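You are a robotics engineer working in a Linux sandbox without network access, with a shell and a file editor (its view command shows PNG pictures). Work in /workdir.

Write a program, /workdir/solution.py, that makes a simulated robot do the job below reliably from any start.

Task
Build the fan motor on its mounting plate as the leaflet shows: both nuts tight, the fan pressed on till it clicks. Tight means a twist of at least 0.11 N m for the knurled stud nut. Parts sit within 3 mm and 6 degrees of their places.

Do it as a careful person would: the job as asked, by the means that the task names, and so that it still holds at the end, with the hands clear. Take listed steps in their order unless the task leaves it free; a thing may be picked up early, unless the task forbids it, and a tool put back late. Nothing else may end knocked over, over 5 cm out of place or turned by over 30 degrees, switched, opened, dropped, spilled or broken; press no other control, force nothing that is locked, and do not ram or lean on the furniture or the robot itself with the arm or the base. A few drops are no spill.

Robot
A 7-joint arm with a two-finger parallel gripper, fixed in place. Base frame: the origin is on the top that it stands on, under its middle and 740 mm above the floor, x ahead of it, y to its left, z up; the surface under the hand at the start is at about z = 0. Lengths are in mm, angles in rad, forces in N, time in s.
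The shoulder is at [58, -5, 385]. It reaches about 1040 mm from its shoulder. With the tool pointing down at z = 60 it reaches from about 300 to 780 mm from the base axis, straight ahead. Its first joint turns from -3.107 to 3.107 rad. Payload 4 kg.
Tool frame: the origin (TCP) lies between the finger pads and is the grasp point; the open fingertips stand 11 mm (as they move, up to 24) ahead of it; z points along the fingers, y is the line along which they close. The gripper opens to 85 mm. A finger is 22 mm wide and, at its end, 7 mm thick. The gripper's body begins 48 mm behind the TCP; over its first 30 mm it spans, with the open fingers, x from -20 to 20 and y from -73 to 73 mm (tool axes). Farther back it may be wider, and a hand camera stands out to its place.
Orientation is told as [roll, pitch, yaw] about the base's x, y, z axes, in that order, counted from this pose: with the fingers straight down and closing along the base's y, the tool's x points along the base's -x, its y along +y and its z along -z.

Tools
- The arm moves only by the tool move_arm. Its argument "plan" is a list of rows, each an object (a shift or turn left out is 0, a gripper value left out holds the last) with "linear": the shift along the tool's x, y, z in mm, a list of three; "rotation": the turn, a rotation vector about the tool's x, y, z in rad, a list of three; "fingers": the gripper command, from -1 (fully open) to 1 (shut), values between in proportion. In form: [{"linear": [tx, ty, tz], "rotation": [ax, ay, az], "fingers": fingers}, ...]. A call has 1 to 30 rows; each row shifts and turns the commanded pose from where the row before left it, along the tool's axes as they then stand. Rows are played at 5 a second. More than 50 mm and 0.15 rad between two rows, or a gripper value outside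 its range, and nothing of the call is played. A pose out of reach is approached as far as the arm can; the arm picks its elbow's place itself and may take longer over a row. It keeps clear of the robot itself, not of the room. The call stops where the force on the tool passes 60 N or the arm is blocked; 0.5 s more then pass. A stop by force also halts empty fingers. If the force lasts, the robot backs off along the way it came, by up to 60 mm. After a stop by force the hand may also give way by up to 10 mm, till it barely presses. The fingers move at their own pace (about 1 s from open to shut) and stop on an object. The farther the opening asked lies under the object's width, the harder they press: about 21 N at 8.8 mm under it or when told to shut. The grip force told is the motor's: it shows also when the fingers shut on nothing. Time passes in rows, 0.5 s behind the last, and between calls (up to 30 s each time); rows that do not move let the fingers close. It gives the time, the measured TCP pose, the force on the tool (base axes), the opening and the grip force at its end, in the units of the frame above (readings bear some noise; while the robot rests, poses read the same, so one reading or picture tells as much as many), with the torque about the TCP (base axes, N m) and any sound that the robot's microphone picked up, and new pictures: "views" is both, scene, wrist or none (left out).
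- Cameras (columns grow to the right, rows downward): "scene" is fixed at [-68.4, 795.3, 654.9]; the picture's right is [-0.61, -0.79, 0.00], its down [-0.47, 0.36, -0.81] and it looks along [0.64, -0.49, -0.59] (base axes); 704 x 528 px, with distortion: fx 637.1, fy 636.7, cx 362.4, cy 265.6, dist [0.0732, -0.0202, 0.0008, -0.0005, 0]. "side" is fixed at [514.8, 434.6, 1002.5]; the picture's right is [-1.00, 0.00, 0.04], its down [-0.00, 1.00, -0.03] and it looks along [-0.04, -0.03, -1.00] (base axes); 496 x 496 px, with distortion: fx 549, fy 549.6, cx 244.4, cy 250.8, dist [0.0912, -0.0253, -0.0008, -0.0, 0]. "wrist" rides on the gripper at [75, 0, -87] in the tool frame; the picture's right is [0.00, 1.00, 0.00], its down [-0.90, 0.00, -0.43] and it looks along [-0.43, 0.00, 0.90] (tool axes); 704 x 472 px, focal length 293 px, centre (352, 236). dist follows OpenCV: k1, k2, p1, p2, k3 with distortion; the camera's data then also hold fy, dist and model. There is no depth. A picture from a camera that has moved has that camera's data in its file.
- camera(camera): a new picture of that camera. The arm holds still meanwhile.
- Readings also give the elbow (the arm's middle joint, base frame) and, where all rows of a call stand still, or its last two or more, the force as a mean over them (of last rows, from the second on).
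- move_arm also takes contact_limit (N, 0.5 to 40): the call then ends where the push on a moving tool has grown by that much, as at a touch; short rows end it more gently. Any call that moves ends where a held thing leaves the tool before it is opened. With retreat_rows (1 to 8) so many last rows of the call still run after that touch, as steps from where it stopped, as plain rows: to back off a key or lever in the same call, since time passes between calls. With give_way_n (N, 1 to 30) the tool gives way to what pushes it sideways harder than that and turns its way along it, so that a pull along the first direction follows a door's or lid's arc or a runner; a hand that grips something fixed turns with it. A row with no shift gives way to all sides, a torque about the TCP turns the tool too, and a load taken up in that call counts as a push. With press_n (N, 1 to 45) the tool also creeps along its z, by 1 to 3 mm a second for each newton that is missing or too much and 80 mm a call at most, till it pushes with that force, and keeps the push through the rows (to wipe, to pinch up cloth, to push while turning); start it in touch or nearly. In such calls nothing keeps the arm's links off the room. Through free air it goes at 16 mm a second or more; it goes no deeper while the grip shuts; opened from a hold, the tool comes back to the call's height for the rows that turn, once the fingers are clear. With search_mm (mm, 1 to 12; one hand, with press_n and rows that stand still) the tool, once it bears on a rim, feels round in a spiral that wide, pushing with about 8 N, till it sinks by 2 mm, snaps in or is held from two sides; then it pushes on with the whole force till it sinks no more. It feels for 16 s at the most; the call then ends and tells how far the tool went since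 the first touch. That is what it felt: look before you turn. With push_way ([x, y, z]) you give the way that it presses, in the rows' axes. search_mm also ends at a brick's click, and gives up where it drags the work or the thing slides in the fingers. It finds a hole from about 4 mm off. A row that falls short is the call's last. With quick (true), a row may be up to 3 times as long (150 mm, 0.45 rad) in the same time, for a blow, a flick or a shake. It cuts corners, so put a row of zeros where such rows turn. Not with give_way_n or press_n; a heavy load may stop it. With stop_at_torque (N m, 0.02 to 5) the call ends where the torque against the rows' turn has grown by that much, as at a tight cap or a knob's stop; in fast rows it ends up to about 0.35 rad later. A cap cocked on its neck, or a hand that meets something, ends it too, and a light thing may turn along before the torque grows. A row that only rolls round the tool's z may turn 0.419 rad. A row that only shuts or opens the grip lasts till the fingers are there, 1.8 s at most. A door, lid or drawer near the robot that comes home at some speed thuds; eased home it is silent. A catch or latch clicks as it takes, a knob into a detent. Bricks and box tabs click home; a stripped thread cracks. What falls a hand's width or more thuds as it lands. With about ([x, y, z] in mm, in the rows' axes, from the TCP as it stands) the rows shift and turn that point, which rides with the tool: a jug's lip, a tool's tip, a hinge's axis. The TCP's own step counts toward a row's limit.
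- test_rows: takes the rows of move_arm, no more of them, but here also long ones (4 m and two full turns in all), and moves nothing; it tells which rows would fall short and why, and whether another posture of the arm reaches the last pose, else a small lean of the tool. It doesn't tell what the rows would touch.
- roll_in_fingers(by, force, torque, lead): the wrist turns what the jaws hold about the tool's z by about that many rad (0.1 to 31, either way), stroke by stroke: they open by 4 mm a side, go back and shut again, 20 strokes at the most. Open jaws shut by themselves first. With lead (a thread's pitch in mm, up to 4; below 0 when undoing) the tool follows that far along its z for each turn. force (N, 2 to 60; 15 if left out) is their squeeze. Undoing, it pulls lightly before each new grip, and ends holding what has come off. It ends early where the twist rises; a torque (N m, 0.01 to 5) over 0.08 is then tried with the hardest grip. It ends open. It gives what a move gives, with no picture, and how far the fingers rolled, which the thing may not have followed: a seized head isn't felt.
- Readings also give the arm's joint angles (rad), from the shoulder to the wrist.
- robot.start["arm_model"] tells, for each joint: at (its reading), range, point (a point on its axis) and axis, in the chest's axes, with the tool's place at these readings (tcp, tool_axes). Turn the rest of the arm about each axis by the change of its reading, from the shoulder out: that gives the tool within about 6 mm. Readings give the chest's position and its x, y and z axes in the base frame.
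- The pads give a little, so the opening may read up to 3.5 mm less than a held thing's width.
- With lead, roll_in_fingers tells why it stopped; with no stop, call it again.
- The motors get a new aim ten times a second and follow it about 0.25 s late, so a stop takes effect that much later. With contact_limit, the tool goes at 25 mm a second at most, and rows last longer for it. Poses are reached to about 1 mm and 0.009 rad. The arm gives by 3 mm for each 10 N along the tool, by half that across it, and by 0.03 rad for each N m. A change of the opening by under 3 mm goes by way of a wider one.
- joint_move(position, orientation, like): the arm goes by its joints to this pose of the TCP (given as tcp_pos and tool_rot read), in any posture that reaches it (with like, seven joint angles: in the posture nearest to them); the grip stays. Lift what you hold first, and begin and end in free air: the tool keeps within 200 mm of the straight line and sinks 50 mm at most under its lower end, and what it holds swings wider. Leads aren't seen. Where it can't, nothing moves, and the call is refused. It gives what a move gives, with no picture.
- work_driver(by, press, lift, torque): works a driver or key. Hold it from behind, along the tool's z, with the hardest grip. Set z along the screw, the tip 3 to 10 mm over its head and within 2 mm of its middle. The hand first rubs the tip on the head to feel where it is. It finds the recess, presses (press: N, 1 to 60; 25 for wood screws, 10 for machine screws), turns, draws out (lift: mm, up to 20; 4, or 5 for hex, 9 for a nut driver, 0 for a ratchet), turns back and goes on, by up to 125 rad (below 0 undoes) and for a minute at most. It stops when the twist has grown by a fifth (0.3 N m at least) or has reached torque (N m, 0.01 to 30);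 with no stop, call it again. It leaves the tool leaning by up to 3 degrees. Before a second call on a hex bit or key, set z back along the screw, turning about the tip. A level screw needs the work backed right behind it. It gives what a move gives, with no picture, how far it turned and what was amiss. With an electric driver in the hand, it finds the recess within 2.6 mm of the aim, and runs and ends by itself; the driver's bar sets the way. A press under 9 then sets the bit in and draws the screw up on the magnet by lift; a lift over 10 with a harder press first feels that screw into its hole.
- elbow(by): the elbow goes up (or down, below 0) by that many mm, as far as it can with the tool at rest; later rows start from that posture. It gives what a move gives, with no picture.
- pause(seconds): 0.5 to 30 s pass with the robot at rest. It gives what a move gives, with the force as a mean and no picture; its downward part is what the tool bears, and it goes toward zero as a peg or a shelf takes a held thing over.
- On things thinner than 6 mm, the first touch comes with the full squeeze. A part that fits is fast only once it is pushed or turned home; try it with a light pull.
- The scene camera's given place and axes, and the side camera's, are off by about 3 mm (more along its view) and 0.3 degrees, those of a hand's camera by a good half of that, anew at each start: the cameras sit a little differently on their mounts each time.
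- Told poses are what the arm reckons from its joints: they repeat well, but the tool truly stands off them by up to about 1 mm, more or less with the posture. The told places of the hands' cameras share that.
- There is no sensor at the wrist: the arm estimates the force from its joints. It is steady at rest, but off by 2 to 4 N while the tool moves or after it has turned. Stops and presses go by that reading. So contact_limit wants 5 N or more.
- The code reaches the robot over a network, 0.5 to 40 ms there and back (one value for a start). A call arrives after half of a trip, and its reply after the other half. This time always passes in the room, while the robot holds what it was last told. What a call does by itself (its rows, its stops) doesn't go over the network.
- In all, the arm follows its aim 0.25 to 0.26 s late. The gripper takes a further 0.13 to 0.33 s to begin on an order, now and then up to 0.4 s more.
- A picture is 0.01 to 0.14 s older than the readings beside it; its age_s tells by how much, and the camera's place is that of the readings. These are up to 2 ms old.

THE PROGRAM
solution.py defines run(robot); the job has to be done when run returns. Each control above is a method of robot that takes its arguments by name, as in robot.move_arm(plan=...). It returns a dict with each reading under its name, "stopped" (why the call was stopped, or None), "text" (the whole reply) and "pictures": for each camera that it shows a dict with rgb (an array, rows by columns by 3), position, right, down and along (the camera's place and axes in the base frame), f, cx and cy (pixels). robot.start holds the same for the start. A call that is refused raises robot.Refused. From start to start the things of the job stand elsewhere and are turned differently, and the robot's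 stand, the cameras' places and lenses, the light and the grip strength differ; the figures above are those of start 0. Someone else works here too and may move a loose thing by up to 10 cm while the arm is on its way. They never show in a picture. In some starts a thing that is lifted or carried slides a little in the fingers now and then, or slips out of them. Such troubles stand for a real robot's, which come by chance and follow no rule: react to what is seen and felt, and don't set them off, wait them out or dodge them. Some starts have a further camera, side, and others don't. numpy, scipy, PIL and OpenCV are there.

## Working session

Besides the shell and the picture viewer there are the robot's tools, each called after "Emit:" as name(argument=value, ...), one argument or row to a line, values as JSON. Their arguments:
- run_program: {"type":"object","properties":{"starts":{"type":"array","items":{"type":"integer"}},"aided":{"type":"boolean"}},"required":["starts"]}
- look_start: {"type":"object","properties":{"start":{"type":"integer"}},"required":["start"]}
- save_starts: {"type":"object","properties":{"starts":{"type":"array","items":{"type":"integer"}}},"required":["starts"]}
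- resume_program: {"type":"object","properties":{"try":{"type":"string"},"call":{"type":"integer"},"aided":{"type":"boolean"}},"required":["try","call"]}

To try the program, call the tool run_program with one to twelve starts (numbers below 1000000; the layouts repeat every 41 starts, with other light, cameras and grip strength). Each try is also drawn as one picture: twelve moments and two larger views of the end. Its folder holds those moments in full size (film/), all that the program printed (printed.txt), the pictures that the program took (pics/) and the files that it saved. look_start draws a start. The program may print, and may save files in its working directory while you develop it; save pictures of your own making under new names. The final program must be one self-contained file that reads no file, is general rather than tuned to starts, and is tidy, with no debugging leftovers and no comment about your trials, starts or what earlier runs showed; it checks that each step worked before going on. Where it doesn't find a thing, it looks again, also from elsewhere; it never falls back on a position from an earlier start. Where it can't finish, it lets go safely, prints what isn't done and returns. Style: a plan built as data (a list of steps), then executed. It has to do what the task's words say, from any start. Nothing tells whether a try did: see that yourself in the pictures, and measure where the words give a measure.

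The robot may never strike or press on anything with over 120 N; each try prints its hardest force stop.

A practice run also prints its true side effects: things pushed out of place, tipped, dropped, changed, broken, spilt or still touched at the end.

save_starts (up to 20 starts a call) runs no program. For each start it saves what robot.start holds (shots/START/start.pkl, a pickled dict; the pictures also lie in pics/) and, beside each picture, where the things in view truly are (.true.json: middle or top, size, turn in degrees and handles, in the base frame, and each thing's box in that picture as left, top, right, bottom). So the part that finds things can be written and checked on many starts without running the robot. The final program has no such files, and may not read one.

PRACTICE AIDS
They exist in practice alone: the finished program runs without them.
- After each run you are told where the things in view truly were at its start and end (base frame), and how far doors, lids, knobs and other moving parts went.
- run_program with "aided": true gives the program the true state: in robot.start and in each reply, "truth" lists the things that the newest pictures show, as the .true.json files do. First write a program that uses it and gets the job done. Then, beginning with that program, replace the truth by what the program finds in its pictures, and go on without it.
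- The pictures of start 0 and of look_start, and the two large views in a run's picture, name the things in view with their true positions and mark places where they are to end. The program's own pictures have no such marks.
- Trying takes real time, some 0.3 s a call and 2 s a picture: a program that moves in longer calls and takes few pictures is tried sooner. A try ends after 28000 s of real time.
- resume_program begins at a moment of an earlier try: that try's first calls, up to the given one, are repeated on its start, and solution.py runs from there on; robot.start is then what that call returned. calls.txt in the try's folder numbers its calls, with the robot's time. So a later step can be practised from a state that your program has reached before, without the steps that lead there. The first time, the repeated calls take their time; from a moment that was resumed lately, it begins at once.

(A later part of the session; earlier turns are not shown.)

Emit:
run_program(
  starts=[9,14,15,16,34,26,27,28,30,31,32,33],
  aided=true,
)

```text
start 9: the program ran to its end; ended at 1103 s after 674 calls; force stops 0; side effects: none; picture: runs/021_start9/film.png
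truly, at the start (base frame, mm): bearing bracket middle [676.0, 374.0, 19.0], turned -170.0 degrees; bearing bracket middle [573.0, 357.0, 19.0], turned -170.0 degrees; stud spacer middle [314.0, 237.0, 15.0], turned 177.0 degrees; stud spacer middle [272.0, 239.0, 15.0], turned 177.0 degrees; stud spacer middle [316.0, 284.0, 15.0], turned 177.0 degrees; stud spacer middle [274.0, 286.0, 15.0], turned 177.0 degrees; laminated motor frame middle [689.0, 285.0, 17.0], turned -170.0 degrees; field coil middle [591.0, 267.0, 24.0], turned -164.0 degrees; rotor middle [181.0, 353.0, 63.0], turned 177.0 degrees; knurled stud nut middle [309.0, 344.0, 14.0], turned 177.0 degrees; knurled stud nut middle [257.0, 347.0, 14.0], turned 177.0 degrees; fan middle [185.0, 264.0, 21.0], turned 177.0 degrees; motor leaflet middle [431.0, 54.0, 133.0], turned 170.0 degrees; motor mounting plate middle [440.0, 320.0, 52.0], turned 180.0 degrees; core board middle [634.0, 310.0, 8.0], turned -170.0 degrees; rotor board middle [237.0, 296.0, 12.0], turned 177.0 degrees
truly, at the end (base frame, mm): bearing bracket middle [440.0, 304.0, 84.0], turned 180.0 degrees; bearing bracket middle [441.0, 304.0, 30.0], turned 180.0 degrees; stud spacer middle [411.0, 304.0, 41.0], turned 177.0 degrees; stud spacer middle [411.0, 304.0, 73.0], turned 177.0 degrees; stud spacer middle [469.0, 304.0, 41.0], turned 177.0 degrees; stud spacer middle [469.0, 303.0, 73.0], turned 153.0 degrees; laminated motor frame middle [440.0, 320.0, 57.0], turned -180.0 degrees; field coil middle [440.0, 346.0, 57.0], turned -180.0 degrees; rotor middle [440.0, 304.0, 73.0], turned 177.0 degrees; knurled stud nut middle [469.0, 304.0, 94.0], turned -29.0 degrees; knurled stud nut middle [411.0, 304.0, 94.0],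 turned -31.0 degrees; fan middle [438.0, 304.0, 127.0], turned 179.0 degrees; motor mounting plate middle [440.0, 320.0, 52.0], turned 180.0 degrees; motor leaflet middle [431.0, 54.0, 133.0], turned 170.0 degrees; core board middle [634.0, 310.0, 8.0], turned -170.0 degrees; rotor board middle [236.0, 296.0, 12.0], turned 177.0 degrees
The motor is built: both nuts are tight and the fan has clicked on.

start 14: the program ran to its end; ended at 1036 s after 645 calls; force stops 0; side effects: none; picture: runs/021_start14/film.png
truly, at the start (base frame, mm): bearing bracket middle [678.0, 381.0, 19.0], turned -175.0 degrees; bearing bracket middle [575.0, 373.0, 19.0], turned -175.0 degrees; stud spacer middle [290.0, 273.0, 15.0], turned 169.0 degrees; stud spacer middle [248.0, 281.0, 15.0], turned 169.0 degrees; stud spacer middle [299.0, 319.0, 15.0], turned 169.0 degrees; stud spacer middle [258.0, 327.0, 15.0], turned 169.0 degrees; laminated motor frame middle [684.0, 291.0, 17.0], turned -175.0 degrees; field coil middle [584.0, 282.0, 24.0], turned -169.0 degrees; rotor middle [175.0, 406.0, 63.0], turned 169.0 degrees; knurled stud nut middle [301.0, 380.0, 14.0], turned 169.0 degrees; knurled stud nut middle [250.0, 390.0, 14.0], turned 169.0 degrees; fan middle [166.0, 319.0, 21.0], turned 169.0 degrees; motor leaflet middle [423.0, 66.0, 133.0], turned 177.0 degrees; motor mounting plate middle [440.0, 320.0, 52.0], turned 180.0 degrees; core board middle [631.0, 321.0, 8.0], turned -175.0 degrees
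truly, at the end (base frame, mm): bearing bracket middle [440.0, 304.0, 84.0], turned 180.0 degrees; bearing bracket middle [440.0, 304.0, 30.0], turned -180.0 degrees; stud spacer middle [412.0, 304.0, 41.0], turned 168.0 degrees; stud spacer middle [411.0, 304.0, 73.0], turned 171.0 degrees; stud spacer middle [469.0, 304.0, 41.0], turned 171.0 degrees; stud spacer middle [469.0, 304.0, 73.0], turned -180.0 degrees; laminated motor frame middle [440.0, 320.0, 57.0], turned 180.0 degrees; field coil middle [440.0, 346.0, 57.0], turned 180.0 degrees; rotor middle [440.0, 304.0, 73.0], turned 169.0 degrees; knurled stud nut middle [469.0, 304.0, 94.0], turned -30.0 degrees; knurled stud nut middle [411.0, 304.0, 94.0], turned -35.0 degrees; fan middle [438.0, 304.0, 127.0], turned -180.0 degrees; motor mounting plate middle [440.0, 320.0, 52.0], turned -180.0 degrees; motor leaflet middle [423.0, 66.0, 133.0], turned 177.0 degrees; core board middle [631.0, 321.0, 8.0], turned -176.0 degrees; rotor board middle [222.0, 342.0, 12.0], turned 169.0 degrees
The motor is built: both nuts are tight and the fan has clicked on.

start 15: the program ran to its end; ended at 1057 s after 650 calls; force stops 0; side effects: none; picture: runs/021_start15/film.png
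truly, at the start (base frame, mm): bearing bracket middle [696.0, 374.0, 19.0], turned 178.0 degrees; bearing bracket middle [592.0, 378.0, 19.0], turned 178.0 degrees; stud spacer middle [291.0, 262.0, 15.0], turned 170.0 degrees; stud spacer middle [249.0, 269.0, 15.0], turned 170.0 degrees; stud spacer middle [299.0, 309.0, 15.0], turned 170.0 degrees; stud spacer middle [257.0, 316.0, 15.0], turned 170.0 degrees; laminated motor frame middle [691.0, 284.0, 17.0], turned 178.0 degrees; field coil middle [591.0, 287.0, 24.0], turned -176.0 degrees; rotor middle [173.0, 393.0, 63.0], turned 170.0 degrees; knurled stud nut middle [299.0, 369.0, 14.0], turned 170.0 degrees; knurled stud nut middle [247.0, 378.0, 14.0], turned 170.0 degrees; fan middle [166.0, 305.0, 21.0], turned 170.0 degrees; motor mounting plate middle [440.0, 320.0, 52.0], turned 180.0 degrees; rotor board middle [221.0, 330.0, 12.0], turned 170.0 degrees; motor leaflet middle [429.0, 62.0, 133.0], turned 177.0 degrees; core board middle [642.0, 320.0, 8.0], turned 178.0 degrees
truly, at the end (base frame, mm): bearing bracket middle [440.0, 304.0, 84.0], turned 180.0 degrees; bearing bracket middle [440.0, 304.0, 30.0], turned 180.0 degrees; stud spacer middle [412.0, 304.0, 41.0], turned 170.0 degrees; stud spacer middle [412.0, 304.0, 73.0], turned 170.0 degrees; stud spacer middle [469.0, 304.0, 41.0], turned 170.0 degrees; stud spacer middle [470.0, 304.0, 73.0], turned 170.0 degrees; laminated motor frame middle [440.0, 320.0, 57.0], turned 180.0 degrees; field coil middle [441.0, 346.0, 57.0], turned 180.0 degrees; rotor middle [440.0, 304.0, 73.0], turned 169.0 degrees; knurled stud nut middle [469.0, 304.0, 94.0], turned -36.0 degrees; knurled stud nut middle [411.0, 304.0, 94.0], turned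 -39.0 degrees; fan middle [242.0, 324.0, 21.0], turned 172.0 degrees; rotor board middle [221.0, 330.0, 12.0], turned 170.0 degrees; motor mounting plate middle [440.0, 320.0, 52.0], turned 180.0 degrees; motor leaflet middle [429.0, 62.0, 133.0], turned 177.0 degrees
Setback with the fan: the fingers did not close on it as they should.
                              ~~~~~~~~~~~~~~~^^^^^^^^^^^^^^^
  File "solution.py", line 852, in sightings
    self.note([view], part, [grip for grip in (part.grip, part.fallen) if grip], max(SEEN, 0.56 - 0.03 * count))
    ~~~~~~~~~^^^^^^^^^^^^^^^^^^^^^^^^^^^^^^^^^^^^^^^^^^^^^^^^^^^^^^^^^^^^^^^^^^^^^^^^^^^^^^^^^^^^^^^^^^^^^^^^^^^
  File "solution.py", line 1210, in g
    if after: after(self,r,*a)
              ~~~~~^^^^^^^^^^^
TypeError: <lambda>() takes 5 positional arguments but 6 were given

start 16: the program ran to its end; ended at 799 s after 468 calls; force stops 0; side effects: none; picture: runs/021_start16/film.png
truly, at the start (base frame, mm): bearing bracket middle [714.0, 362.0, 19.0], turned -173.0 degrees; bearing bracket middle [611.0, 350.0, 19.0], turned -173.0 degrees; stud spacer middle [313.0, 317.0, 15.0], turned -158.0 degrees; stud spacer middle [274.0, 301.0, 15.0], turned -158.0 degrees; stud spacer middle [296.0, 360.0, 15.0], turned -158.0 degrees; stud spacer middle [257.0, 345.0, 15.0], turned -158.0 degrees; laminated motor frame middle [723.0, 273.0, 17.0], turned -173.0 degrees; field coil middle [624.0, 260.0, 24.0], turned -167.0 degrees; rotor middle [145.0, 367.0, 63.0], turned -158.0 degrees; knurled stud nut middle [265.0, 412.0, 14.0], turned -158.0 degrees; knurled stud nut middle [216.0, 393.0, 14.0], turned -158.0 degrees; fan middle [184.0, 288.0, 21.0], turned -158.0 degrees; motor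 leaflet middle [468.0, 64.0, 133.0], turned 173.0 degrees
truly, at the end (base frame, mm): bearing bracket middle [440.0, 304.0, 84.0], turned -180.0 degrees; bearing bracket middle [441.0, 304.0, 30.0], turned 180.0 degrees; stud spacer middle [470.0, 304.0, 41.0], turned -164.0 degrees; stud spacer middle [470.0, 304.0, 73.0], turned -158.0 degrees; stud spacer middle [411.0, 304.0, 41.0], turned 177.0 degrees; stud spacer middle [412.0, 304.0, 73.0], turned -158.0 degrees; laminated motor frame middle [441.0, 320.0, 57.0], turned 180.0 degrees; field coil middle [441.0, 346.0, 57.0], turned 180.0 degrees; rotor middle [440.0, 304.0, 73.0], turned -159.0 degrees; knurled stud nut middle [469.0, 304.0, 94.0], turned -18.0 degrees; knurled stud nut middle [240.0, 381.0, 14.0], turned 167.0 degrees; fan middle [185.0, 288.0, 21.0], turned -158.0 degrees; rotor board middle [219.0, 338.0, 12.0], turned -158.0 degrees; motor mounting plate middle [440.0, 320.0, 52.0], turned 180.0 degrees; motor leaflet middle [468.0, 64.0, 133.0], turned 173.0 degrees; core board middle [669.0, 301.0, 8.0], turned -173.0 degrees
Setback with the second nut: it slipped out of the fingers.
                              ~~~~~~~~~~~~~~~^^^^^^^^^^^^^^^
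  File "solution.py", line 852, in sightings
    self.note([view], part, [grip for grip in (part.grip, part.fallen) if grip], max(SEEN, 0.56 - 0.03 * count))
    ~~~~~~~~~^^^^^^^^^^^^^^^^^^^^^^^^^^^^^^^^^^^^^^^^^^^^^^^^^^^^^^^^^^^^^^^^^^^^^^^^^^^^^^^^^^^^^^^^^^^^^^^^^^^
  File "solution.py", line 1210, in g
    if after: after(self,r,*a)
              ~~~~~^^^^^^^^^^^
TypeError: <lambda>() takes 5 positional arguments but 6 were given

start 34: the program ran to its end; ended at 1163 s after 692 calls; force stops 0; side effects: none; picture: runs/021_start34/film.png
truly, at the start (base frame, mm): bearing bracket middle [692.0, 362.0, 19.0], turned 172.0 degrees; bearing bracket middle [589.0, 376.0, 19.0], turned 172.0 degrees; stud spacer middle [304.0, 302.0, 15.0], turned -174.0 degrees; stud spacer middle [262.0, 297.0, 15.0], turned -174.0 degrees; stud spacer middle [299.0, 348.0, 15.0], turned -174.0 degrees; stud spacer middle [257.0, 344.0, 15.0], turned -174.0 degrees; laminated motor frame middle [677.0, 273.0, 17.0], turned 172.0 degrees; field coil middle [578.0, 286.0, 24.0], turned 178.0 degrees; rotor middle [156.0, 396.0, 63.0], turned -174.0 degrees; knurled stud nut middle [283.0, 407.0, 14.0], turned -174.0 degrees; knurled stud nut middle [232.0, 402.0, 14.0], turned -174.0 degrees; fan middle [172.0, 310.0, 21.0], turned -174.0 degrees; motor leaflet middle [431.0, 85.0, 133.0], turned 179.0 degrees
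truly, at the end (base frame, mm): bearing bracket middle [440.0, 304.0, 84.0], turned 180.0 degrees; bearing bracket middle [440.0, 304.0, 30.0], turned 180.0 degrees; stud spacer middle [469.0, 304.0, 41.0], turned 170.0 degrees; stud spacer middle [469.0, 304.0, 73.0], turned -174.0 degrees; stud spacer middle [411.0, 304.0, 41.0], turned -174.0 degrees; stud spacer middle [411.0, 304.0, 73.0], turned -174.0 degrees; laminated motor frame middle [440.0, 320.0, 57.0], turned 180.0 degrees; field coil middle [440.0, 346.0, 57.0], turned 180.0 degrees; rotor middle [440.0, 304.0, 73.0], turned -173.0 degrees; knurled stud nut middle [469.0, 304.0, 94.0], turned -11.0 degrees; knurled stud nut middle [411.0, 304.0, 94.0], turned -14.0 degrees; fan middle [438.0, 304.0, 127.0], turned -177.0 degrees; motor mounting plate middle [440.0, 320.0, 52.0], turned 180.0 degrees; motor leaflet middle [431.0, 85.0, 133.0], turned 179.0 degrees; core board middle [632.0, 314.0, 8.0], turned 172.0 degrees; rotor board middle [219.0, 349.0, 12.0], turned -174.0 degrees
Setback with the first lower spacer: the arm was held up on its way.
Setback with the first lower spacer: the arm was held up on its way.
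Setback with the fan: the plate had to be found again.
The motor is built: both nuts are tight and the fan has clicked on.

start 26: the program ran to its end; ended at 1151 s after 677 calls; force stops 0; side effects: none; picture: runs/021_start26/film.png
truly, at the start (base frame, mm): bearing bracket middle [738.0, 363.0, 19.0], turned 176.0 degrees; bearing bracket middle [634.0, 370.0, 19.0], turned 176.0 degrees; stud spacer middle [310.0, 268.0, 15.0], turned 177.0 degrees; stud spacer middle [268.0, 270.0, 15.0], turned 177.0 degrees; stud spacer middle [312.0, 315.0, 15.0], turned 177.0 degrees; stud spacer middle [270.0, 317.0, 15.0], turned 177.0 degrees; laminated motor frame middle [730.0, 274.0, 17.0], turned 176.0 degrees; field coil middle [630.0, 279.0, 24.0], turned -178.0 degrees; rotor middle [177.0, 383.0, 63.0], turned 177.0 degrees; knurled stud nut middle [305.0, 375.0, 14.0], turned 177.0 degrees; knurled stud nut middle [253.0, 378.0, 14.0], turned 177.0 degrees; fan middle [180.0, 295.0, 21.0], turned 177.0 degrees; rotor board middle [232.0, 327.0, 12.0], turned 177.0 degrees
truly, at the end (base frame, mm): bearing bracket middle [440.0, 304.0, 84.0], turned 180.0 degrees; bearing bracket middle [440.0, 304.0, 30.0], turned 180.0 degrees; stud spacer middle [411.0, 304.0, 41.0], turned 178.0 degrees; stud spacer middle [412.0, 304.0, 73.0], turned 177.0 degrees; stud spacer middle [469.0, 304.0, 41.0], turned 177.0 degrees; stud spacer middle [469.0, 304.0, 73.0], turned 176.0 degrees; laminated motor frame middle [440.0, 320.0, 57.0], turned 180.0 degrees; field coil middle [440.0, 346.0, 57.0], turned 180.0 degrees; rotor middle [440.0, 304.0, 73.0], turned 177.0 degrees; knurled stud nut middle [469.0, 304.0, 94.0], turned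 -31.0 degrees; knurled stud nut middle [411.0, 304.0, 94.0], turned -32.0 degrees; fan middle [438.0, 304.0, 127.0], turned 180.0 degrees; motor mounting plate middle [440.0, 320.0, 52.0], turned 180.0 degrees; motor leaflet middle [463.0, 97.0, 133.0], turned 178.0 degrees; rotor board middle [232.0, 327.0, 12.0], turned 177.0 degrees; core board middle [682.0, 311.0, 8.0], turned 176.0 degrees
The motor is built: both nuts are tight and the fan has clicked on.

start 27: the program ran to its end; ended at 1092 s after 651 calls; force stops 0; side effects: none; picture: runs/021_start27/film.png
truly, at the start (base frame, mm): bearing bracket middle [721.0, 390.0, 19.0], turned 172.0 degrees; bearing bracket middle [618.0, 405.0, 19.0], turned 172.0 degrees; stud spacer middle [338.0, 264.0, 15.0], turned -174.0 degrees; stud spacer middle [296.0, 260.0, 15.0], turned -174.0 degrees; stud spacer middle [334.0, 311.0, 15.0], turned -174.0 degrees; stud spacer middle [292.0, 307.0, 15.0], turned -174.0 degrees; laminated motor frame middle [706.0, 301.0, 17.0], turned 172.0 degrees; field coil middle [607.0, 314.0, 24.0], turned 178.0 degrees; rotor middle [190.0, 359.0, 63.0], turned -174.0 degrees; knurled stud nut middle [318.0, 369.0, 14.0], turned -174.0 degrees; knurled stud nut middle [266.0, 364.0, 14.0], turned -174.0 degrees; fan middle [207.0, 272.0, 21.0], turned -174.0 degrees; motor leaflet middle [433.0, 88.0, 133.0], turned -177.0 degrees; motor mounting plate middle [440.0, 320.0, 52.0], turned 180.0 degrees; core board middle [661.0, 342.0, 8.0], turned 172.0 degrees; rotor board middle [253.0, 311.0, 12.0], turned -174.0 degrees
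truly, at the end (base frame, mm): bearing bracket middle [440.0, 303.0, 84.0], turned 179.0 degrees; bearing bracket middle [440.0, 303.0, 30.0], turned 179.0 degrees; stud spacer middle [410.0, 304.0, 41.0], turned -175.0 degrees; stud spacer middle [411.0, 304.0, 73.0], turned 155.0 degrees; stud spacer middle [469.0, 302.0, 41.0], turned 154.0 degrees; stud spacer middle [468.0, 303.0, 73.0], turned -175.0 degrees; laminated motor frame middle [440.0, 319.0, 57.0], turned 179.0 degrees; field coil middle [440.0, 345.0, 57.0], turned 179.0 degrees; rotor middle [439.0, 303.0, 73.0], turned -174.0 degrees; knurled stud nut middle [468.0, 303.0, 94.0], turned -12.0 degrees; knurled stud nut middle [410.0, 303.0, 94.0], turned -14.0 degrees; fan middle [437.0, 303.0, 127.0], turned 179.0 degrees; motor mounting plate middle [440.0, 319.0, 52.0], turned 179.0 degrees; motor leaflet middle [433.0, 88.0, 133.0], turned -177.0 degrees; rotor board middle [253.0, 311.0, 12.0], turned -174.0 degrees; core board middle [661.0, 342.0, 8.0], turned 172.0 degrees
The motor is built: both nuts are tight and the fan has clicked on.

start 28: the program ran to its end; ended at 1070 s after 667 calls; force stops 0; side effects: none; picture: runs/021_start28/film.png
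truly, at the start (base frame, mm): bearing bracket middle [721.0, 388.0, 19.0], turned 178.0 degrees; bearing bracket middle [617.0, 392.0, 19.0], turned 178.0 degrees; stud spacer middle [336.0, 273.0, 15.0], turned -174.0 degrees; stud spacer middle [294.0, 268.0, 15.0], turned -174.0 degrees; stud spacer middle [331.0, 320.0, 15.0], turned -174.0 degrees; stud spacer middle [289.0, 315.0, 15.0], turned -174.0 degrees; laminated motor frame middle [715.0, 298.0, 17.0], turned 178.0 degrees; field coil middle [615.0, 301.0, 24.0], turned -176.0 degrees; rotor middle [187.0, 366.0, 63.0], turned -174.0 degrees; knurled stud nut middle [314.0, 378.0, 14.0], turned -174.0 degrees; knurled stud nut middle [262.0, 372.0, 14.0], turned -174.0 degrees; fan middle [204.0, 279.0, 21.0], turned -174.0 degrees; motor leaflet middle [445.0, 70.0, 133.0], turned -174.0 degrees
truly, at the end (base frame, mm): bearing bracket middle [440.0, 304.0, 84.0], turned 180.0 degrees; bearing bracket middle [441.0, 304.0, 30.0], turned 180.0 degrees; stud spacer middle [469.0, 304.0, 41.0], turned -174.0 degrees; stud spacer middle [469.0, 304.0, 73.0], turned -173.0 degrees; stud spacer middle [411.0, 304.0, 41.0], turned -173.0 degrees; stud spacer middle [411.0, 304.0, 73.0], turned -174.0 degrees; laminated motor frame middle [440.0, 320.0, 57.0], turned 180.0 degrees; field coil middle [441.0, 346.0, 57.0], turned 180.0 degrees; rotor middle [440.0, 304.0, 73.0], turned -172.0 degrees; knurled stud nut middle [469.0, 304.0, 94.0], turned -15.0 degrees; knurled stud nut middle [411.0, 304.0, 94.0], turned -17.0 degrees; fan middle [438.0, 304.0, 127.0], turned -180.0 degrees; motor mounting plate middle [440.0, 320.0, 52.0], turned -180.0 degrees; motor leaflet middle [445.0, 70.0,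 133.0], turned -174.0 degrees; rotor board middle [250.0, 319.0, 12.0], turned -174.0 degrees; core board middle [667.0, 334.0, 8.0], turned 178.0 degrees
The motor is built: both nuts are tight and the fan has clicked on.

start 30: the program ran to its end; ended at 231 s after 114 calls; force stops 0; side effects: none; picture: runs/021_start30/film.png
truly, at the start (base frame, mm): bearing bracket middle [737.0, 380.0, 19.0], turned 172.0 degrees; bearing bracket middle [634.0, 393.0, 19.0], turned 172.0 degrees; stud spacer middle [302.0, 283.0, 15.0], turned 179.0 degrees; stud spacer middle [260.0, 284.0, 15.0], turned 179.0 degrees; stud spacer middle [303.0, 330.0, 15.0], turned 179.0 degrees; stud spacer middle [261.0, 331.0, 15.0], turned 179.0 degrees; laminated motor frame middle [723.0, 291.0, 17.0], turned 172.0 degrees; field coil middle [624.0, 303.0, 24.0], turned 178.0 degrees; rotor middle [167.0, 396.0, 63.0], turned 179.0 degrees; knurled stud nut middle [295.0, 391.0, 14.0], turned 179.0 degrees; knurled stud nut middle [243.0, 392.0, 14.0], turned 179.0 degrees; fan middle [172.0, 307.0, 21.0], turned 179.0 degrees; motor leaflet middle [455.0, 65.0, 133.0], turned 169.0 degrees; motor mounting plate middle [440.0, 320.0, 52.0], turned 180.0 degrees; core board middle [678.0, 331.0, 8.0], turned 172.0 degrees
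truly, at the end (base frame, mm): bearing bracket middle [737.0, 380.0, 19.0], turned 172.0 degrees; bearing bracket middle [441.0, 304.0, 30.0], turned 180.0 degrees; stud spacer middle [411.0, 304.0, 41.0], turned 179.0 degrees; stud spacer middle [260.0, 284.0, 15.0], turned 179.0 degrees; stud spacer middle [469.0, 304.0, 41.0], turned 179.0 degrees; stud spacer middle [261.0, 331.0, 15.0], turned 179.0 degrees; laminated motor frame middle [723.0, 291.0, 17.0], turned 172.0 degrees; field coil middle [624.0, 303.0, 24.0], turned 178.0 degrees; rotor middle [167.0, 396.0, 63.0], turned 179.0 degrees; knurled stud nut middle [295.0, 391.0, 14.0], turned 179.0 degrees; knurled stud nut middle [243.0, 392.0, 14.0], turned 179.0 degrees; fan middle [172.0, 307.0, 21.0], turned 179.0 degrees; core board middle [678.0, 331.0, 8.0], turned 172.0 degrees; motor mounting plate middle [440.0, 320.0, 52.0], turned 180.0 degrees; motor leaflet middle [455.0, 65.0, 133.0], turned 169.0 degrees
Setback with the frame: it slipped out of the fingers.
                              ~~~~~~~~~~~~~~~^^^^^^^^^^^^^^^
  File "solution.py", line 852, in sightings
    self.note([view], part, [grip for grip in (part.grip, part.fallen) if grip], max(SEEN, 0.56 - 0.03 * count))
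    ~~~~~~~~~^^^^^^^^^^^^^^^^^^^^^^^^^^^^^^^^^^^^^^^^^^^^^^^^^^^^^^^^^^^^^^^^^^^^^^^^^^^^^^^^^^^^^^^^^^^^^^^^^^^
  File "solution.py", line 1210, in g
    if after: after(self,r,*a)
              ~~~~~^^^^^^^^^^^
TypeError: <lambda>() takes 5 positional arguments but 6 were given

start 31: the program ran to its end; ended at 808 s after 472 calls; force stops 0; side effects: motor nut on the floor; picture: runs/021_start31/film.png
truly, at the start (base frame, mm): bearing bracket middle [686.0, 386.0, 19.0], turned 175.0 degrees; bearing bracket middle [583.0, 396.0, 19.0], turned 175.0 degrees; stud spacer middle [295.0, 255.0, 15.0], turned 171.0 degrees; stud spacer middle [253.0, 261.0, 15.0], turned 171.0 degrees; stud spacer middle [302.0, 301.0, 15.0], turned 171.0 degrees; stud spacer middle [261.0, 308.0, 15.0], turned 171.0 degrees; laminated motor frame middle [676.0, 297.0, 17.0], turned 175.0 degrees; field coil middle [576.0, 305.0, 24.0], turned -179.0 degrees; rotor middle [175.0, 384.0, 63.0], turned 171.0 degrees; knurled stud nut middle [301.0, 362.0, 14.0], turned 171.0 degrees; knurled stud nut middle [250.0, 370.0, 14.0], turned 171.0 degrees; fan middle [169.0, 296.0, 21.0], turned 171.0 degrees; motor leaflet middle [456.0, 95.0, 133.0], turned 176.0 degrees; motor mounting plate middle [440.0, 320.0, 52.0], turned 180.0 degrees; rotor board middle [224.0, 322.0, 12.0], turned 171.0 degrees; core board middle [629.0, 335.0, 8.0], turned 175.0 degrees
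truly, at the end (base frame, mm): bearing bracket middle [440.0, 304.0, 84.0], turned -180.0 degrees; bearing bracket middle [440.0, 304.0, 30.0], turned -180.0 degrees; stud spacer middle [411.0, 304.0, 41.0], turned 174.0 degrees; stud spacer middle [412.0, 304.0, 73.0], turned 171.0 degrees; stud spacer middle [469.0, 304.0, 41.0], turned 171.0 degrees; stud spacer middle [469.0, 304.0, 73.0], turned 171.0 degrees; laminated motor frame middle [440.0, 320.0, 57.0], turned 180.0 degrees; field coil middle [441.0, 346.0, 57.0], turned 180.0 degrees; rotor middle [440.0, 305.0, 73.0], turned 171.0 degrees; knurled stud nut middle [469.0, 304.0, 94.0], turned -38.0 degrees; knurled stud nut middle [1079.0, 770.0, -732.0], turned 64.0 degrees; fan middle [169.0, 296.0, 21.0], turned 171.0 degrees; rotor board middle [224.0, 322.0, 12.0], turned 171.0 degrees; motor mounting plate middle [440.0, 320.0, 52.0], turned -180.0 degrees; motor leaflet middle [456.0, 95.0, 133.0], turned 176.0 degrees; core board middle [629.0, 335.0, 8.0], turned 175.0 degrees
Setback with the second nut: it slipped out of the fingers.
                              ~~~~~~~~~~~~~~~^^^^^^^^^^^^^^^
  File "solution.py", line 852, in sightings
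    self.note([view], part, [grip for grip in (part.grip, part.fallen) if grip], max(SEEN, 0.56 - 0.03 * count))
    ~~~~~~~~~^^^^^^^^^^^^^^^^^^^^^^^^^^^^^^^^^^^^^^^^^^^^^^^^^^^^^^^^^^^^^^^^^^^^^^^^^^^^^^^^^^^^^^^^^^^^^^^^^^^
  File "solution.py", line 1210, in g
    if after: after(self,r,*a)
              ~~~~~^^^^^^^^^^^
TypeError: <lambda>() takes 5 positional arguments but 6 were given

start 32: the program ran to its end; ended at 1093 s after 663 calls; force stops 0; side effects: none; picture: runs/021_start32/film.png
truly, at the start (base frame, mm): bearing bracket middle [696.0, 395.0, 19.0], turned 179.0 degrees; bearing bracket middle [592.0, 396.0, 19.0], turned 179.0 degrees; stud spacer middle [312.0, 290.0, 15.0], turned -170.0 degrees; stud spacer middle [270.0, 283.0, 15.0], turned -170.0 degrees; stud spacer middle [304.0, 336.0, 15.0], turned -170.0 degrees; stud spacer middle [262.0, 329.0, 15.0], turned -170.0 degrees; laminated motor frame middle [693.0, 305.0, 17.0], turned 179.0 degrees; field coil middle [593.0, 305.0, 24.0], turned -175.0 degrees; rotor middle [157.0, 374.0, 63.0], turned -170.0 degrees; knurled stud nut middle [284.0, 393.0, 14.0], turned -170.0 degrees; knurled stud nut middle [233.0, 385.0, 14.0], turned -170.0 degrees; fan middle [180.0, 289.0, 21.0], turned -170.0 degrees; motor leaflet middle [430.0, 99.0, 133.0], turned -180.0 degrees; motor mounting plate middle [440.0, 320.0, 52.0], turned 180.0 degrees; core board middle [644.0, 339.0, 8.0], turned 179.0 degrees
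truly, at the end (base frame, mm): bearing bracket middle [440.0, 304.0, 84.0], turned 180.0 degrees; bearing bracket middle [441.0, 304.0, 30.0], turned -180.0 degrees; stud spacer middle [469.0, 304.0, 41.0], turned -170.0 degrees; stud spacer middle [469.0, 304.0, 73.0], turned -170.0 degrees; stud spacer middle [411.0, 304.0, 41.0], turned -170.0 degrees; stud spacer middle [411.0, 304.0, 73.0], turned -171.0 degrees; laminated motor frame middle [440.0, 320.0, 57.0], turned -180.0 degrees; field coil middle [440.0, 346.0, 57.0], turned -180.0 degrees; rotor middle [440.0, 304.0, 73.0], turned -169.0 degrees; knurled stud nut middle [469.0, 304.0, 94.0], turned -7.0 degrees; knurled stud nut middle [411.0, 304.0, 94.0], turned -9.0 degrees; fan middle [438.0, 304.0, 127.0], turned 180.0 degrees; motor mounting plate middle [440.0, 320.0, 52.0], turned 180.0 degrees; motor leaflet middle [430.0, 99.0, 133.0], turned -180.0 degrees; core board middle [644.0, 339.0, 8.0], turned 179.0 degrees; rotor board middle [224.0, 331.0, 12.0], turned -170.0 degrees
The motor is built: both nuts are tight and the fan has clicked on.

start 33: the program ran to its end; ended at 1060 s after 643 calls; force stops 0; side effects: none; picture: runs/021_start33/film.png
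truly, at the start (base frame, mm): bearing bracket middle [698.0, 351.0, 19.0], turned 173.0 degrees; bearing bracket middle [595.0, 364.0, 19.0], turned 173.0 degrees; stud spacer middle [306.0, 296.0, 15.0], turned -174.0 degrees; stud spacer middle [264.0, 292.0, 15.0], turned -174.0 degrees; stud spacer middle [301.0, 343.0, 15.0], turned -174.0 degrees; stud spacer middle [259.0, 338.0, 15.0], turned -174.0 degrees; laminated motor frame middle [685.0, 262.0, 17.0], turned 173.0 degrees; field coil middle [586.0, 273.0, 24.0], turned 179.0 degrees; rotor middle [157.0, 389.0, 63.0], turned -174.0 degrees; knurled stud nut middle [285.0, 401.0, 14.0], turned -174.0 degrees; knurled stud nut middle [233.0, 396.0, 14.0], turned -174.0 degrees; fan middle [174.0, 303.0, 21.0], turned -174.0 degrees; motor leaflet middle [449.0, 86.0, 133.0], turned 179.0 degrees; motor mounting plate middle [440.0, 320.0, 52.0], turned 180.0 degrees; core board middle [639.0, 302.0, 8.0], turned 173.0 degrees; rotor board middle [221.0, 342.0, 12.0], turned -174.0 degrees
truly, at the end (base frame, mm): bearing bracket middle [440.0, 304.0, 84.0], turned 180.0 degrees; bearing bracket middle [440.0, 304.0, 30.0], turned 180.0 degrees; stud spacer middle [469.0, 304.0, 41.0], turned -174.0 degrees; stud spacer middle [469.0, 304.0, 73.0], turned -172.0 degrees; stud spacer middle [411.0, 304.0, 41.0], turned -174.0 degrees; stud spacer middle [411.0, 304.0, 73.0], turned -169.0 degrees; laminated motor frame middle [440.0, 320.0, 57.0], turned 180.0 degrees; field coil middle [441.0, 346.0, 57.0], turned -180.0 degrees; rotor middle [440.0, 304.0, 73.0], turned -172.0 degrees; knurled stud nut middle [469.0, 304.0, 94.0], turned -22.0 degrees; knurled stud nut middle [411.0, 304.0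, 94.0], turned -22.0 degrees; fan middle [438.0, 304.0, 127.0], turned -180.0 degrees; motor mounting plate middle [440.0, 320.0, 52.0], turned 180.0 degrees; motor leaflet middle [449.0, 86.0, 133.0], turned 179.0 degrees; core board middle [639.0, 302.0, 8.0], turned 173.0 degrees; rotor board middle [221.0, 342.0, 12.0], turned -174.0 degrees
The motor is built: both nuts are tight and the fan has clicked on.
```

```bash
cd /workdir && cat hook.py && cat mk.sh && ls runs | tail -30 && wc -l src/*
```

```text
# ======== DEV HOOKS
import pickle as _pk, traceback as _tb
np.set_printoptions(precision=1, suppress=True, linewidth=200)
_SUM=[]; _LOG=[]; _TXT=[]; _S=dict(tag='survey',truth=None,line='')
def _p(*a): _TXT.append(' '.join(str(x) for x in a))
def _q(s): _S['line']+=' '+s
class _R:
    def __init__(s,r): s._r=r; s.start=r.start; s.Refused=r.Refused; s.n=0
    def __getattr__(s,k):
        f=getattr(s._r,k)
        def g(**kw):
            r=f(**kw); s.n+=1
            if k=='camera':
                _S['truth']=r.get('truth'); a=_S['job'].arm; p=dict(r['pictures'][kw['camera']]); p.update(name=f"{_S['tag']}#{len(_LOG)}",tcp=a.tool.pos,R=a.tool.rot,truth=r.get('truth'),w=a.opening,e=a.mount_error,plate=_S['job'].bench.plate and vars(_S['job'].bench.plate),held=_S['job'].held and vars(_S['job'].held)); _LOG.append(p); _p(s.n,'pic',p['name'])
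            elif 'tcp_pos' in r:
                ex=[x for x in r['text'].split('\n') if not x.startswith(('clock','tcp_pos','tool_rot','ft_force','torque','grip_width','finger_force','joint','elbow','chest','mean'))]
                _p(s.n,r['clock'],len(kw.get('plan',())),{k:v for k,v in kw.items() if k!='plan'} or '',r['tcp_pos'],r['tool_rot'],'e',np.array(r['tcp_pos'])+_S['job'].arm.bias[:3]-_S['job'].arm.aim.pos,'F',r['ft_force'],r['torque'],'w',r['grip_width'],r['finger_force'],ex or '')
            return r
        return g
def _true(part,pose):
    n=part.name.split()[-1]; T=[t for t in _S['truth'] or [] if n in t['name'] and 'board' not in t['name']]
    if not T: return ''
    c=pose(part.shape.middle); t=min(T,key=lambda t:norm(c-t['centre'])); d=c-t['centre']
    return '(%.1f %.1f %.1f)'%tuple(d)
def _wrap(cls,name,after=None,before=None):
    f=getattr(cls,name)
    def g(self,*a,**k):
        if before: before(self,*a)
        r=f(self,*a,**k)
        if after: after(self,r,*a)
        return r
    setattr(cls,name,g)
_fit,_best=fit,best
def fit(*a,**k):
    m=_fit(*a,**k); _S['m']=m
    _S['sh']=a[1]; return m
def best(ms):
    _S['m']=m=_best(ms)
    if _S['tag'].endswith('tighten') and _S['sh'] is NUT.shape:
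        T=[t['yaw'] for t in _S['truth'] or [] if 'nut' in t['name'] and norm(np.subtract(t['centre'],m.pose.pos))<15]
        _p('NUT',round(m.score,2),np.round(m.pose.pos,2).tolist(),T); _q('%.2f/%d'%(m.pose.pos[2],m.score*100)+''.join('/%d'%t for t in T))
    return m
_wrap(Bench,'settle',lambda j,r,*a:_S.update(m=r))
_wrap(Bench,'note',lambda j,r,v,part,g:_p('NOTE',part.name,[(round(float(m.score),2),m.pose.pos,round(np.degrees(m.pose.tilt))) for q,m in j.sighted if q is part]))
_wrap(Arm,'search',lambda j,r:_q('SEARCH'))
_wrap(Job,'set_down',before=lambda j:_q('DOWN'))
_wrap(Job,'placing',lambda j,r,*a:r[1] and _q('short%.1f'%r[1]))
_wrap(Job,'__init__',lambda j,r,*a:_S.update(job=j))
def _start(j,step):
    _SUM.append(_S['line']); _S['tag']=f"{[s is step for s in PLAN[1:]].index(True)}{step.part.name.split()[-1]}_{step.action}"; _S['line']=f"{j.arm.reply['clock']:.0f} {_S['tag'].replace('_mount','')}"; _p('=====',_S['tag'])
for _n in ('mount','tighten','press'): _wrap(Job,_n,before=_start)
_wrap(Bench,'calibrate',lambda j,r,*a:_q(f"cal {_S['m'].score:.2f} {j.arm.mount_error[:3]} {_S['m'].pose.pos} bias {j.arm.bias[:3]} {j.arm.bias[3:]*1000}"))
_wrap(Bench,'approach',lambda j,r,part,*a:_q(f"A{_S['m'].score:.2f}"+(_true(part,_S['m'].pose)+('T%d'%np.degrees(r[0].tilt) if r[0].tilt>.01 else '') if r else 'X')))
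_wrap(Job,'check_hold',lambda j,r,v:_q(f"H{_S['m'].score:.2f}"+_true(j.part,_S['m'].pose)+'s%.1f'%(j.held.pos[2]-_S['h'].pos[2])),lambda j,v:_S.update(h=j.held))
_wrap(Bench,'track_plate',lambda j,r,*v:_q(f"P{_S['m'].score:.2f}"+_true(PLATE,_S['m'].pose).rsplit(' ',1)[0]))
_wrap(Job,'insert',lambda j,r,step:_q(f"F{int(bool(r))} "))
_wrap(Job,'is_seated',lambda j,r,step:_q(f"S{_S['m'].score:.2f} {_S['m'].pose.pos[2]-step.seat[2]:.1f}"))
_run=run
def run(robot):
    try: _run(_R(robot))
    except Failure as e: print('FAIL',e)
    except Exception: print(_tb.format_exc()[-500:])
    finally:
        _SUM.append(_S['line']); open('sum.txt','w').write('\n'.join(_SUM)+'\n'); _pk.dump(_LOG,open('log.pkl','wb')); open('trace.txt','w').write('\n'.join(_TXT))
#!/bin/bash
cd /workdir; cat src/[a-z]_*.py "$@" > solution.py; python3 -c "import solution" && wc -l solution.py
015_start17
015_start18
015_start19
015_start20
016_start20
017_start16
018_start20
019_start15
019_start16
019_start17
019_start18
019_start19
019_start20
020_start21
020_start22
020_start23
020_start24
020_start25
021_start14
021_start15
021_start16
021_start26
021_start27
021_start28
021_start30
021_start31
021_start32
021_start33
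021_start34
021_start9
  188 src/a_geometry.py
   88 src/b_parts.py
  219 src/c_vision.py
  191 src/d_arm.py
  253 src/e_bench.py
  240 src/f_job.py
 1179 total
```

```bash
cd /workdir && cat src/f_job.py
```

```text
# ---------------------------------------------------------------- the job

ATTEMPTS = 10
CLEAR = SHAFT_TOP + 14
STROKE = 1.56
NUT_SQUEEZE = 30
FAN_PUSH = 35


def hold_on(part, pose, tool):
    """Where a part sits in the tool's frame once the fingers have centred and squared it."""
    grip, held = grip_for(part, pose), tool.inverse() @ pose
    axis = held.rot[:, 2]
    across = unit(Y - axis * axis[1]) if is_round(part) else held.rot @ grip.rot[1]
    held = held.turned(turn(np.cross(across, Y), np.sign(across[1])) @ held.rot, grip.point)
    held = held + -held(grip.point)[1] * Y
    if part.reversible and axis[2] > 0:
        held = held.turned(held.rot @ turn(X, np.pi), part.shape.middle)
    return held


class Job:
    def __init__(self, robot):
        self.arm = Arm(robot)
        self.bench = Bench(self.arm)
        self.setbacks = Setback, robot.Refused
        self.part = self.held = self.source = None
        self.misfits = 0

    def carry_out(self, step):
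        self.source, self.bench.tried = None, []
        for attempt in range(ATTEMPTS):
            try:
                if attempt:
                    self.withdraw()
                return getattr(self, step.action)(step)
            except self.setbacks as setback:
                print(f"Setback with {step.what}: {setback}.")
        raise Failure("every attempt went wrong")

    def withdraw(self):
        if self.arm.loaded:
            self.arm.rise(CLEAR + norm(self.held.pos))
        else:
            self.arm.let_go()

    def stand_clear(self):
        """Puts down what is still held and takes the hand away."""
        for _ in range(3):
            try:
                if self.arm.loaded:
                    self.set_down()
                self.arm.let_go()
                return self.arm.rise(260)
            except self.setbacks as setback:
                print(f"Setback in standing clear: {setback}.")

    def find(self, _):
        self.bench.survey()

    def mount(self, step):
        arm, bench = self.arm, self.bench
        if arm.loaded and self.misfits > 1:
            self.set_down()
        fell_home = self.source and not arm.loaded and bench.on_plate(arm.tool.pos) and self.is_seated(step)
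        if not fell_home:
            if not arm.loaded:
                self.pick(step.part)
            if not (self.insert(step) or self.is_seated(step)):
                raise Setback("it does not sit on its place")
        bench.motor = Shape(*bench.motor.prisms, *step.part.shape.placed(Pose(step.seat)))

    def pick(self, part):
        arm, bench = self.arm, self.bench
        if self.source:
            bench.forget(part)
        lost_at = self.source and 0.75 * self.source.pos + 0.25 * bench.plate.pos
        self.source = None
        found = next(filter(None, (bench.approach(part, pose) for pose in bench.sightings(part, lost_at))), None)
        if not found:
            raise Failure(f"no {part.name} is to be seen where the hand can take it")
        pose, grasp = found
        arm.feel(grasp, 5)
        if arm.tool.pos[2] > grasp.pos[2] + 2.5:
            raise Setback("the fingers met something beside it")
        arm.grip(0)
        if abs(arm.opening - grip_for(part, pose).width) > 2:
            raise Setback("the fingers did not close on it as they should")
        self.part, self.held, self.misfits = part, hold_on(part, pose, arm.tool), 0
        self.source, arm.loaded = arm.tool @ self.held, True
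        arm.move(grasp + 25 * Z, pace=5)
        self.withdraw()

    def check_hold(self, view):
        """Sees how the held part sits in the fingers, in which it may have slid."""
        pose = view.tool @ self.held
        slack = [0.15, 1, 5, 0, 0, 0.01 * bool(self.part.period)]
        score, pose = best(fit([view], self.part.shape, pose + slide * Z, slack, heading=view.tool.yaw, reach=4)
                           for slide in np.arange(-10, 8, 2.5))
        if score > SEEN:
            self.held = view.tool.inverse() @ pose

    def placing(self, places, tops):
        """The best tool pose that has the held part at one of these poses, and how far short of it the hand stops."""
        arm, obstacles = self.arm, self.bench.obstacles()
        liked_yaw = self.bench.plate.yaw - np.pi * (self.part is NUT)
        tools = (place @ self.held.inverse() for place in places)
        options = [(tool, max(0, -headroom(tool, arm.opening, tops))) for tool in tools
                   if tool.tilt > 2.1 and reachable(tool)]
        options.sort(key=lambda option: option[1] + 3 * abs(wrist_yaw(option[0]) - liked_yaw)
                     + 50 * (headroom(option[0], arm.opening, obstacles) < -option[1]))
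        return next((option for option in options if arm.can_reach(option[0] + 100 * Z, option[0])), (None, np.inf))

    def set_down(self):
        """Puts the held part on a bare stretch of table, upright if it can, or else back where it was."""
        arm, part = self.arm, self.part
        self.withdraw()
        goal = self.source @ self.held.inverse()
        lies = [np.eye(3)] * (part is not ROTOR) + [self.source.rot] * bool(self.source.tilt > 0.8)
        for lie, spot in product(lies, self.bench.free_spots()):
            rots = [turn(Z, yaw) @ lie for yaw in np.arange(24) * np.pi / 12]
            places = [Pose(spot - rot @ part.shape.middle, rot).at_height(resting(part, rot, TABLE)) for rot in rots]
            tool, short = self.placing(places, self.bench.tops())
            if short < 2.5:
                goal = tool
                break
        arm.go(goal.at_height(CLEAR + norm(self.held.pos)))
        arm.go(goal + 35 * Z)
        arm.feel(goal + -3 * Z, 3)
        arm.let_go()

    def insert(self, step):
        """Lowers the held part to its seat and lets go; tells whether it was felt to rest there."""
        arm, bench, part = self.arm, self.bench, step.part
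        seats = [bench.plate @ Pose(step.seat, turn(Z, yaw)) for yaw in np.arange(0, 6.28, part.period or np.pi / 18)]
        goal, short = self.placing(seats, bench.tops())
        if step.seat[2] + short > min(step.entries) - 4:
            self.set_down()
            raise Setback("it had to be put down for a better grip")
        seat = bench.plate.inverse() @ goal @ self.held

        def at(height):
            return bench.plate @ seat.at_height(height) @ self.held.inverse()

        top = max(*step.entries, STUD_TOP)
        arm.go(at(CLEAR))
        view = arm.look(at(top + 14))
        self.check_hold(view)
        if not bench.track_plate(view, [(part.shape, view.tool @ self.held)]):
            bench.find_plate()
            raise Setback("the plate had to be found again")
        arm.clicked = False
        for height in (top + 9, top + 6):
            arm.go(at(height))
        for entry in step.entries:
            arm.feel(at(entry + 3), 4)
            arm.move(at(entry - 4), pace=1)
            if arm.tool.pos[2] > at(entry - 1.7).pos[2]:
                arm.move(at(entry + 0.5), pace=5)
                arm.search()
                seat = seat + (bench.plate.inverse()((arm.tool @ self.held).pos) - seat.pos)
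                if seat.pos[2] > entry - 3:
                    self.misfits += 1
                    raise Setback("it does not go onto its place")
                break
        if arm.aim.pos[2] > at(step.seat[2] + short + 4).pos[2]:
            arm.feel(at(step.seat[2] + short + 4), 4)
        arm.feel(at(step.seat[2] + (short if short > 3 else -4.5)), 1)
        felt = abs(arm.tool.pos[2] - at(step.seat[2]).pos[2]) < 2
        arm.let_go()
        return felt

    def is_seated(self, step):
        """Whether a picture shows the part on its seat."""
        bench, part = self.bench, step.part
        self.arm.rise()
        view = self.arm.look(above(bench.plate(step.seat) - 20 * X), OPEN)
        if not bench.track_plate(view, [(part.shape, bench.plate @ Pose(step.seat))]):
            bench.find_plate()
        seats = [bench.plate @ Pose(step.seat, turn(Z, yaw)) for yaw in np.arange(0, 1.26 if part is FAN else 0.1, 0.1)]
        score, pose = best(fit([view], part.shape, seat, [1, 1, 1, 0, 0, 0.05 * bool(part.period)],
                               [(bench.motor, bench.plate)]) for seat in seats)
        return score > 0.53 and norm(pose.pos - seats[0].pos) < (8 if part is FAN else 4)

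    def tighten(self, step):
        """Turns a nut in quarter turns till it has sunk no more for two turns, with the fingers slipping on it."""
        arm, bench, width = self.arm, self.bench, NUT.grip.width

        def astride(nut, side):
            return hand(nut.pos + (3 + fingertip(width)) * Z, bench.plate.yaw - np.pi + side * STROKE / 2)

        nut = Pose(step.seat) + 4 * Z
        if not bench.track_plate(arm.look(astride(bench.plate @ nut, -1).at_height(TRAVEL), width + 6)):
            bench.find_plate()
            raise Setback("the plate had to be found again")
        nut, heights, pinch = bench.plate @ nut, [], 8
        if arm.feel(astride(nut, -1), 5):
            raise Setback("the fingers met something beside it")
        while len(heights) < 14:
            views = [arm.look(astride(nut, side)) for side in (-1, 1)]
            score, nut = best(fit(views, NUT.shape, nut + lift * Z, [2, 2, 2, 0, 0, 0], [(PLATE.shape, bench.plate)])
                              for lift in (1, -0.5, -2, -3.5))
            if score < 0.35:
                raise Setback("it is not to be seen on its stud")
            heights.append(nut.pos[2] - bench.plate(step.seat)[2])
            if len(heights) > 2 and heights[-3] - heights[-1] < 0.6 and heights[-1] < 2:
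                return arm.rise()
            for stroke in range(4):
                if stroke:
                    arm.roll(-STROKE)
                arm.grip(width - pinch)
                pinch = min(pinch * np.sqrt(NUT_SQUEEZE / max(arm.reply["finger_force"], 10)), width)
                arm.roll(STROKE)
                arm.grip(width + 6)
        raise Failure("the nut does not come tight")

    def press(self, step):
        """Pushes on the fan's hub with shut fingers, unless it has clicked home under the hand that brought it."""
        arm = self.arm
        if not arm.clicked and self.is_seated(step):
            home = hand(self.bench.plate(step.seat) + (FAN.shape.size[2] + fingertip(0)) * Z)
            arm.rise(home.pos[2] + 25)
            arm.go(home + 25 * Z, 0)
            arm.feel(home, 3)
            arm.move(home + -15 * Z, pace=1, contact_limit=FAN_PUSH)
            arm.go(home + 25 * Z)
        if not arm.clicked:
            raise Setback("it has not clicked")


def run(robot):
    job, left = Job(robot), list(PLAN)
    try:
        while left:
            job.carry_out(left[0])
            left.pop(0)
        print("The motor is built: both nuts are tight and the fan has clicked on.")
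    except Failure as failure:
        print(f"Stopped, as {failure}. Not done: {', '.join(f'{step.action} {step.what}' for step in left)}.")
    job.stand_clear()
```

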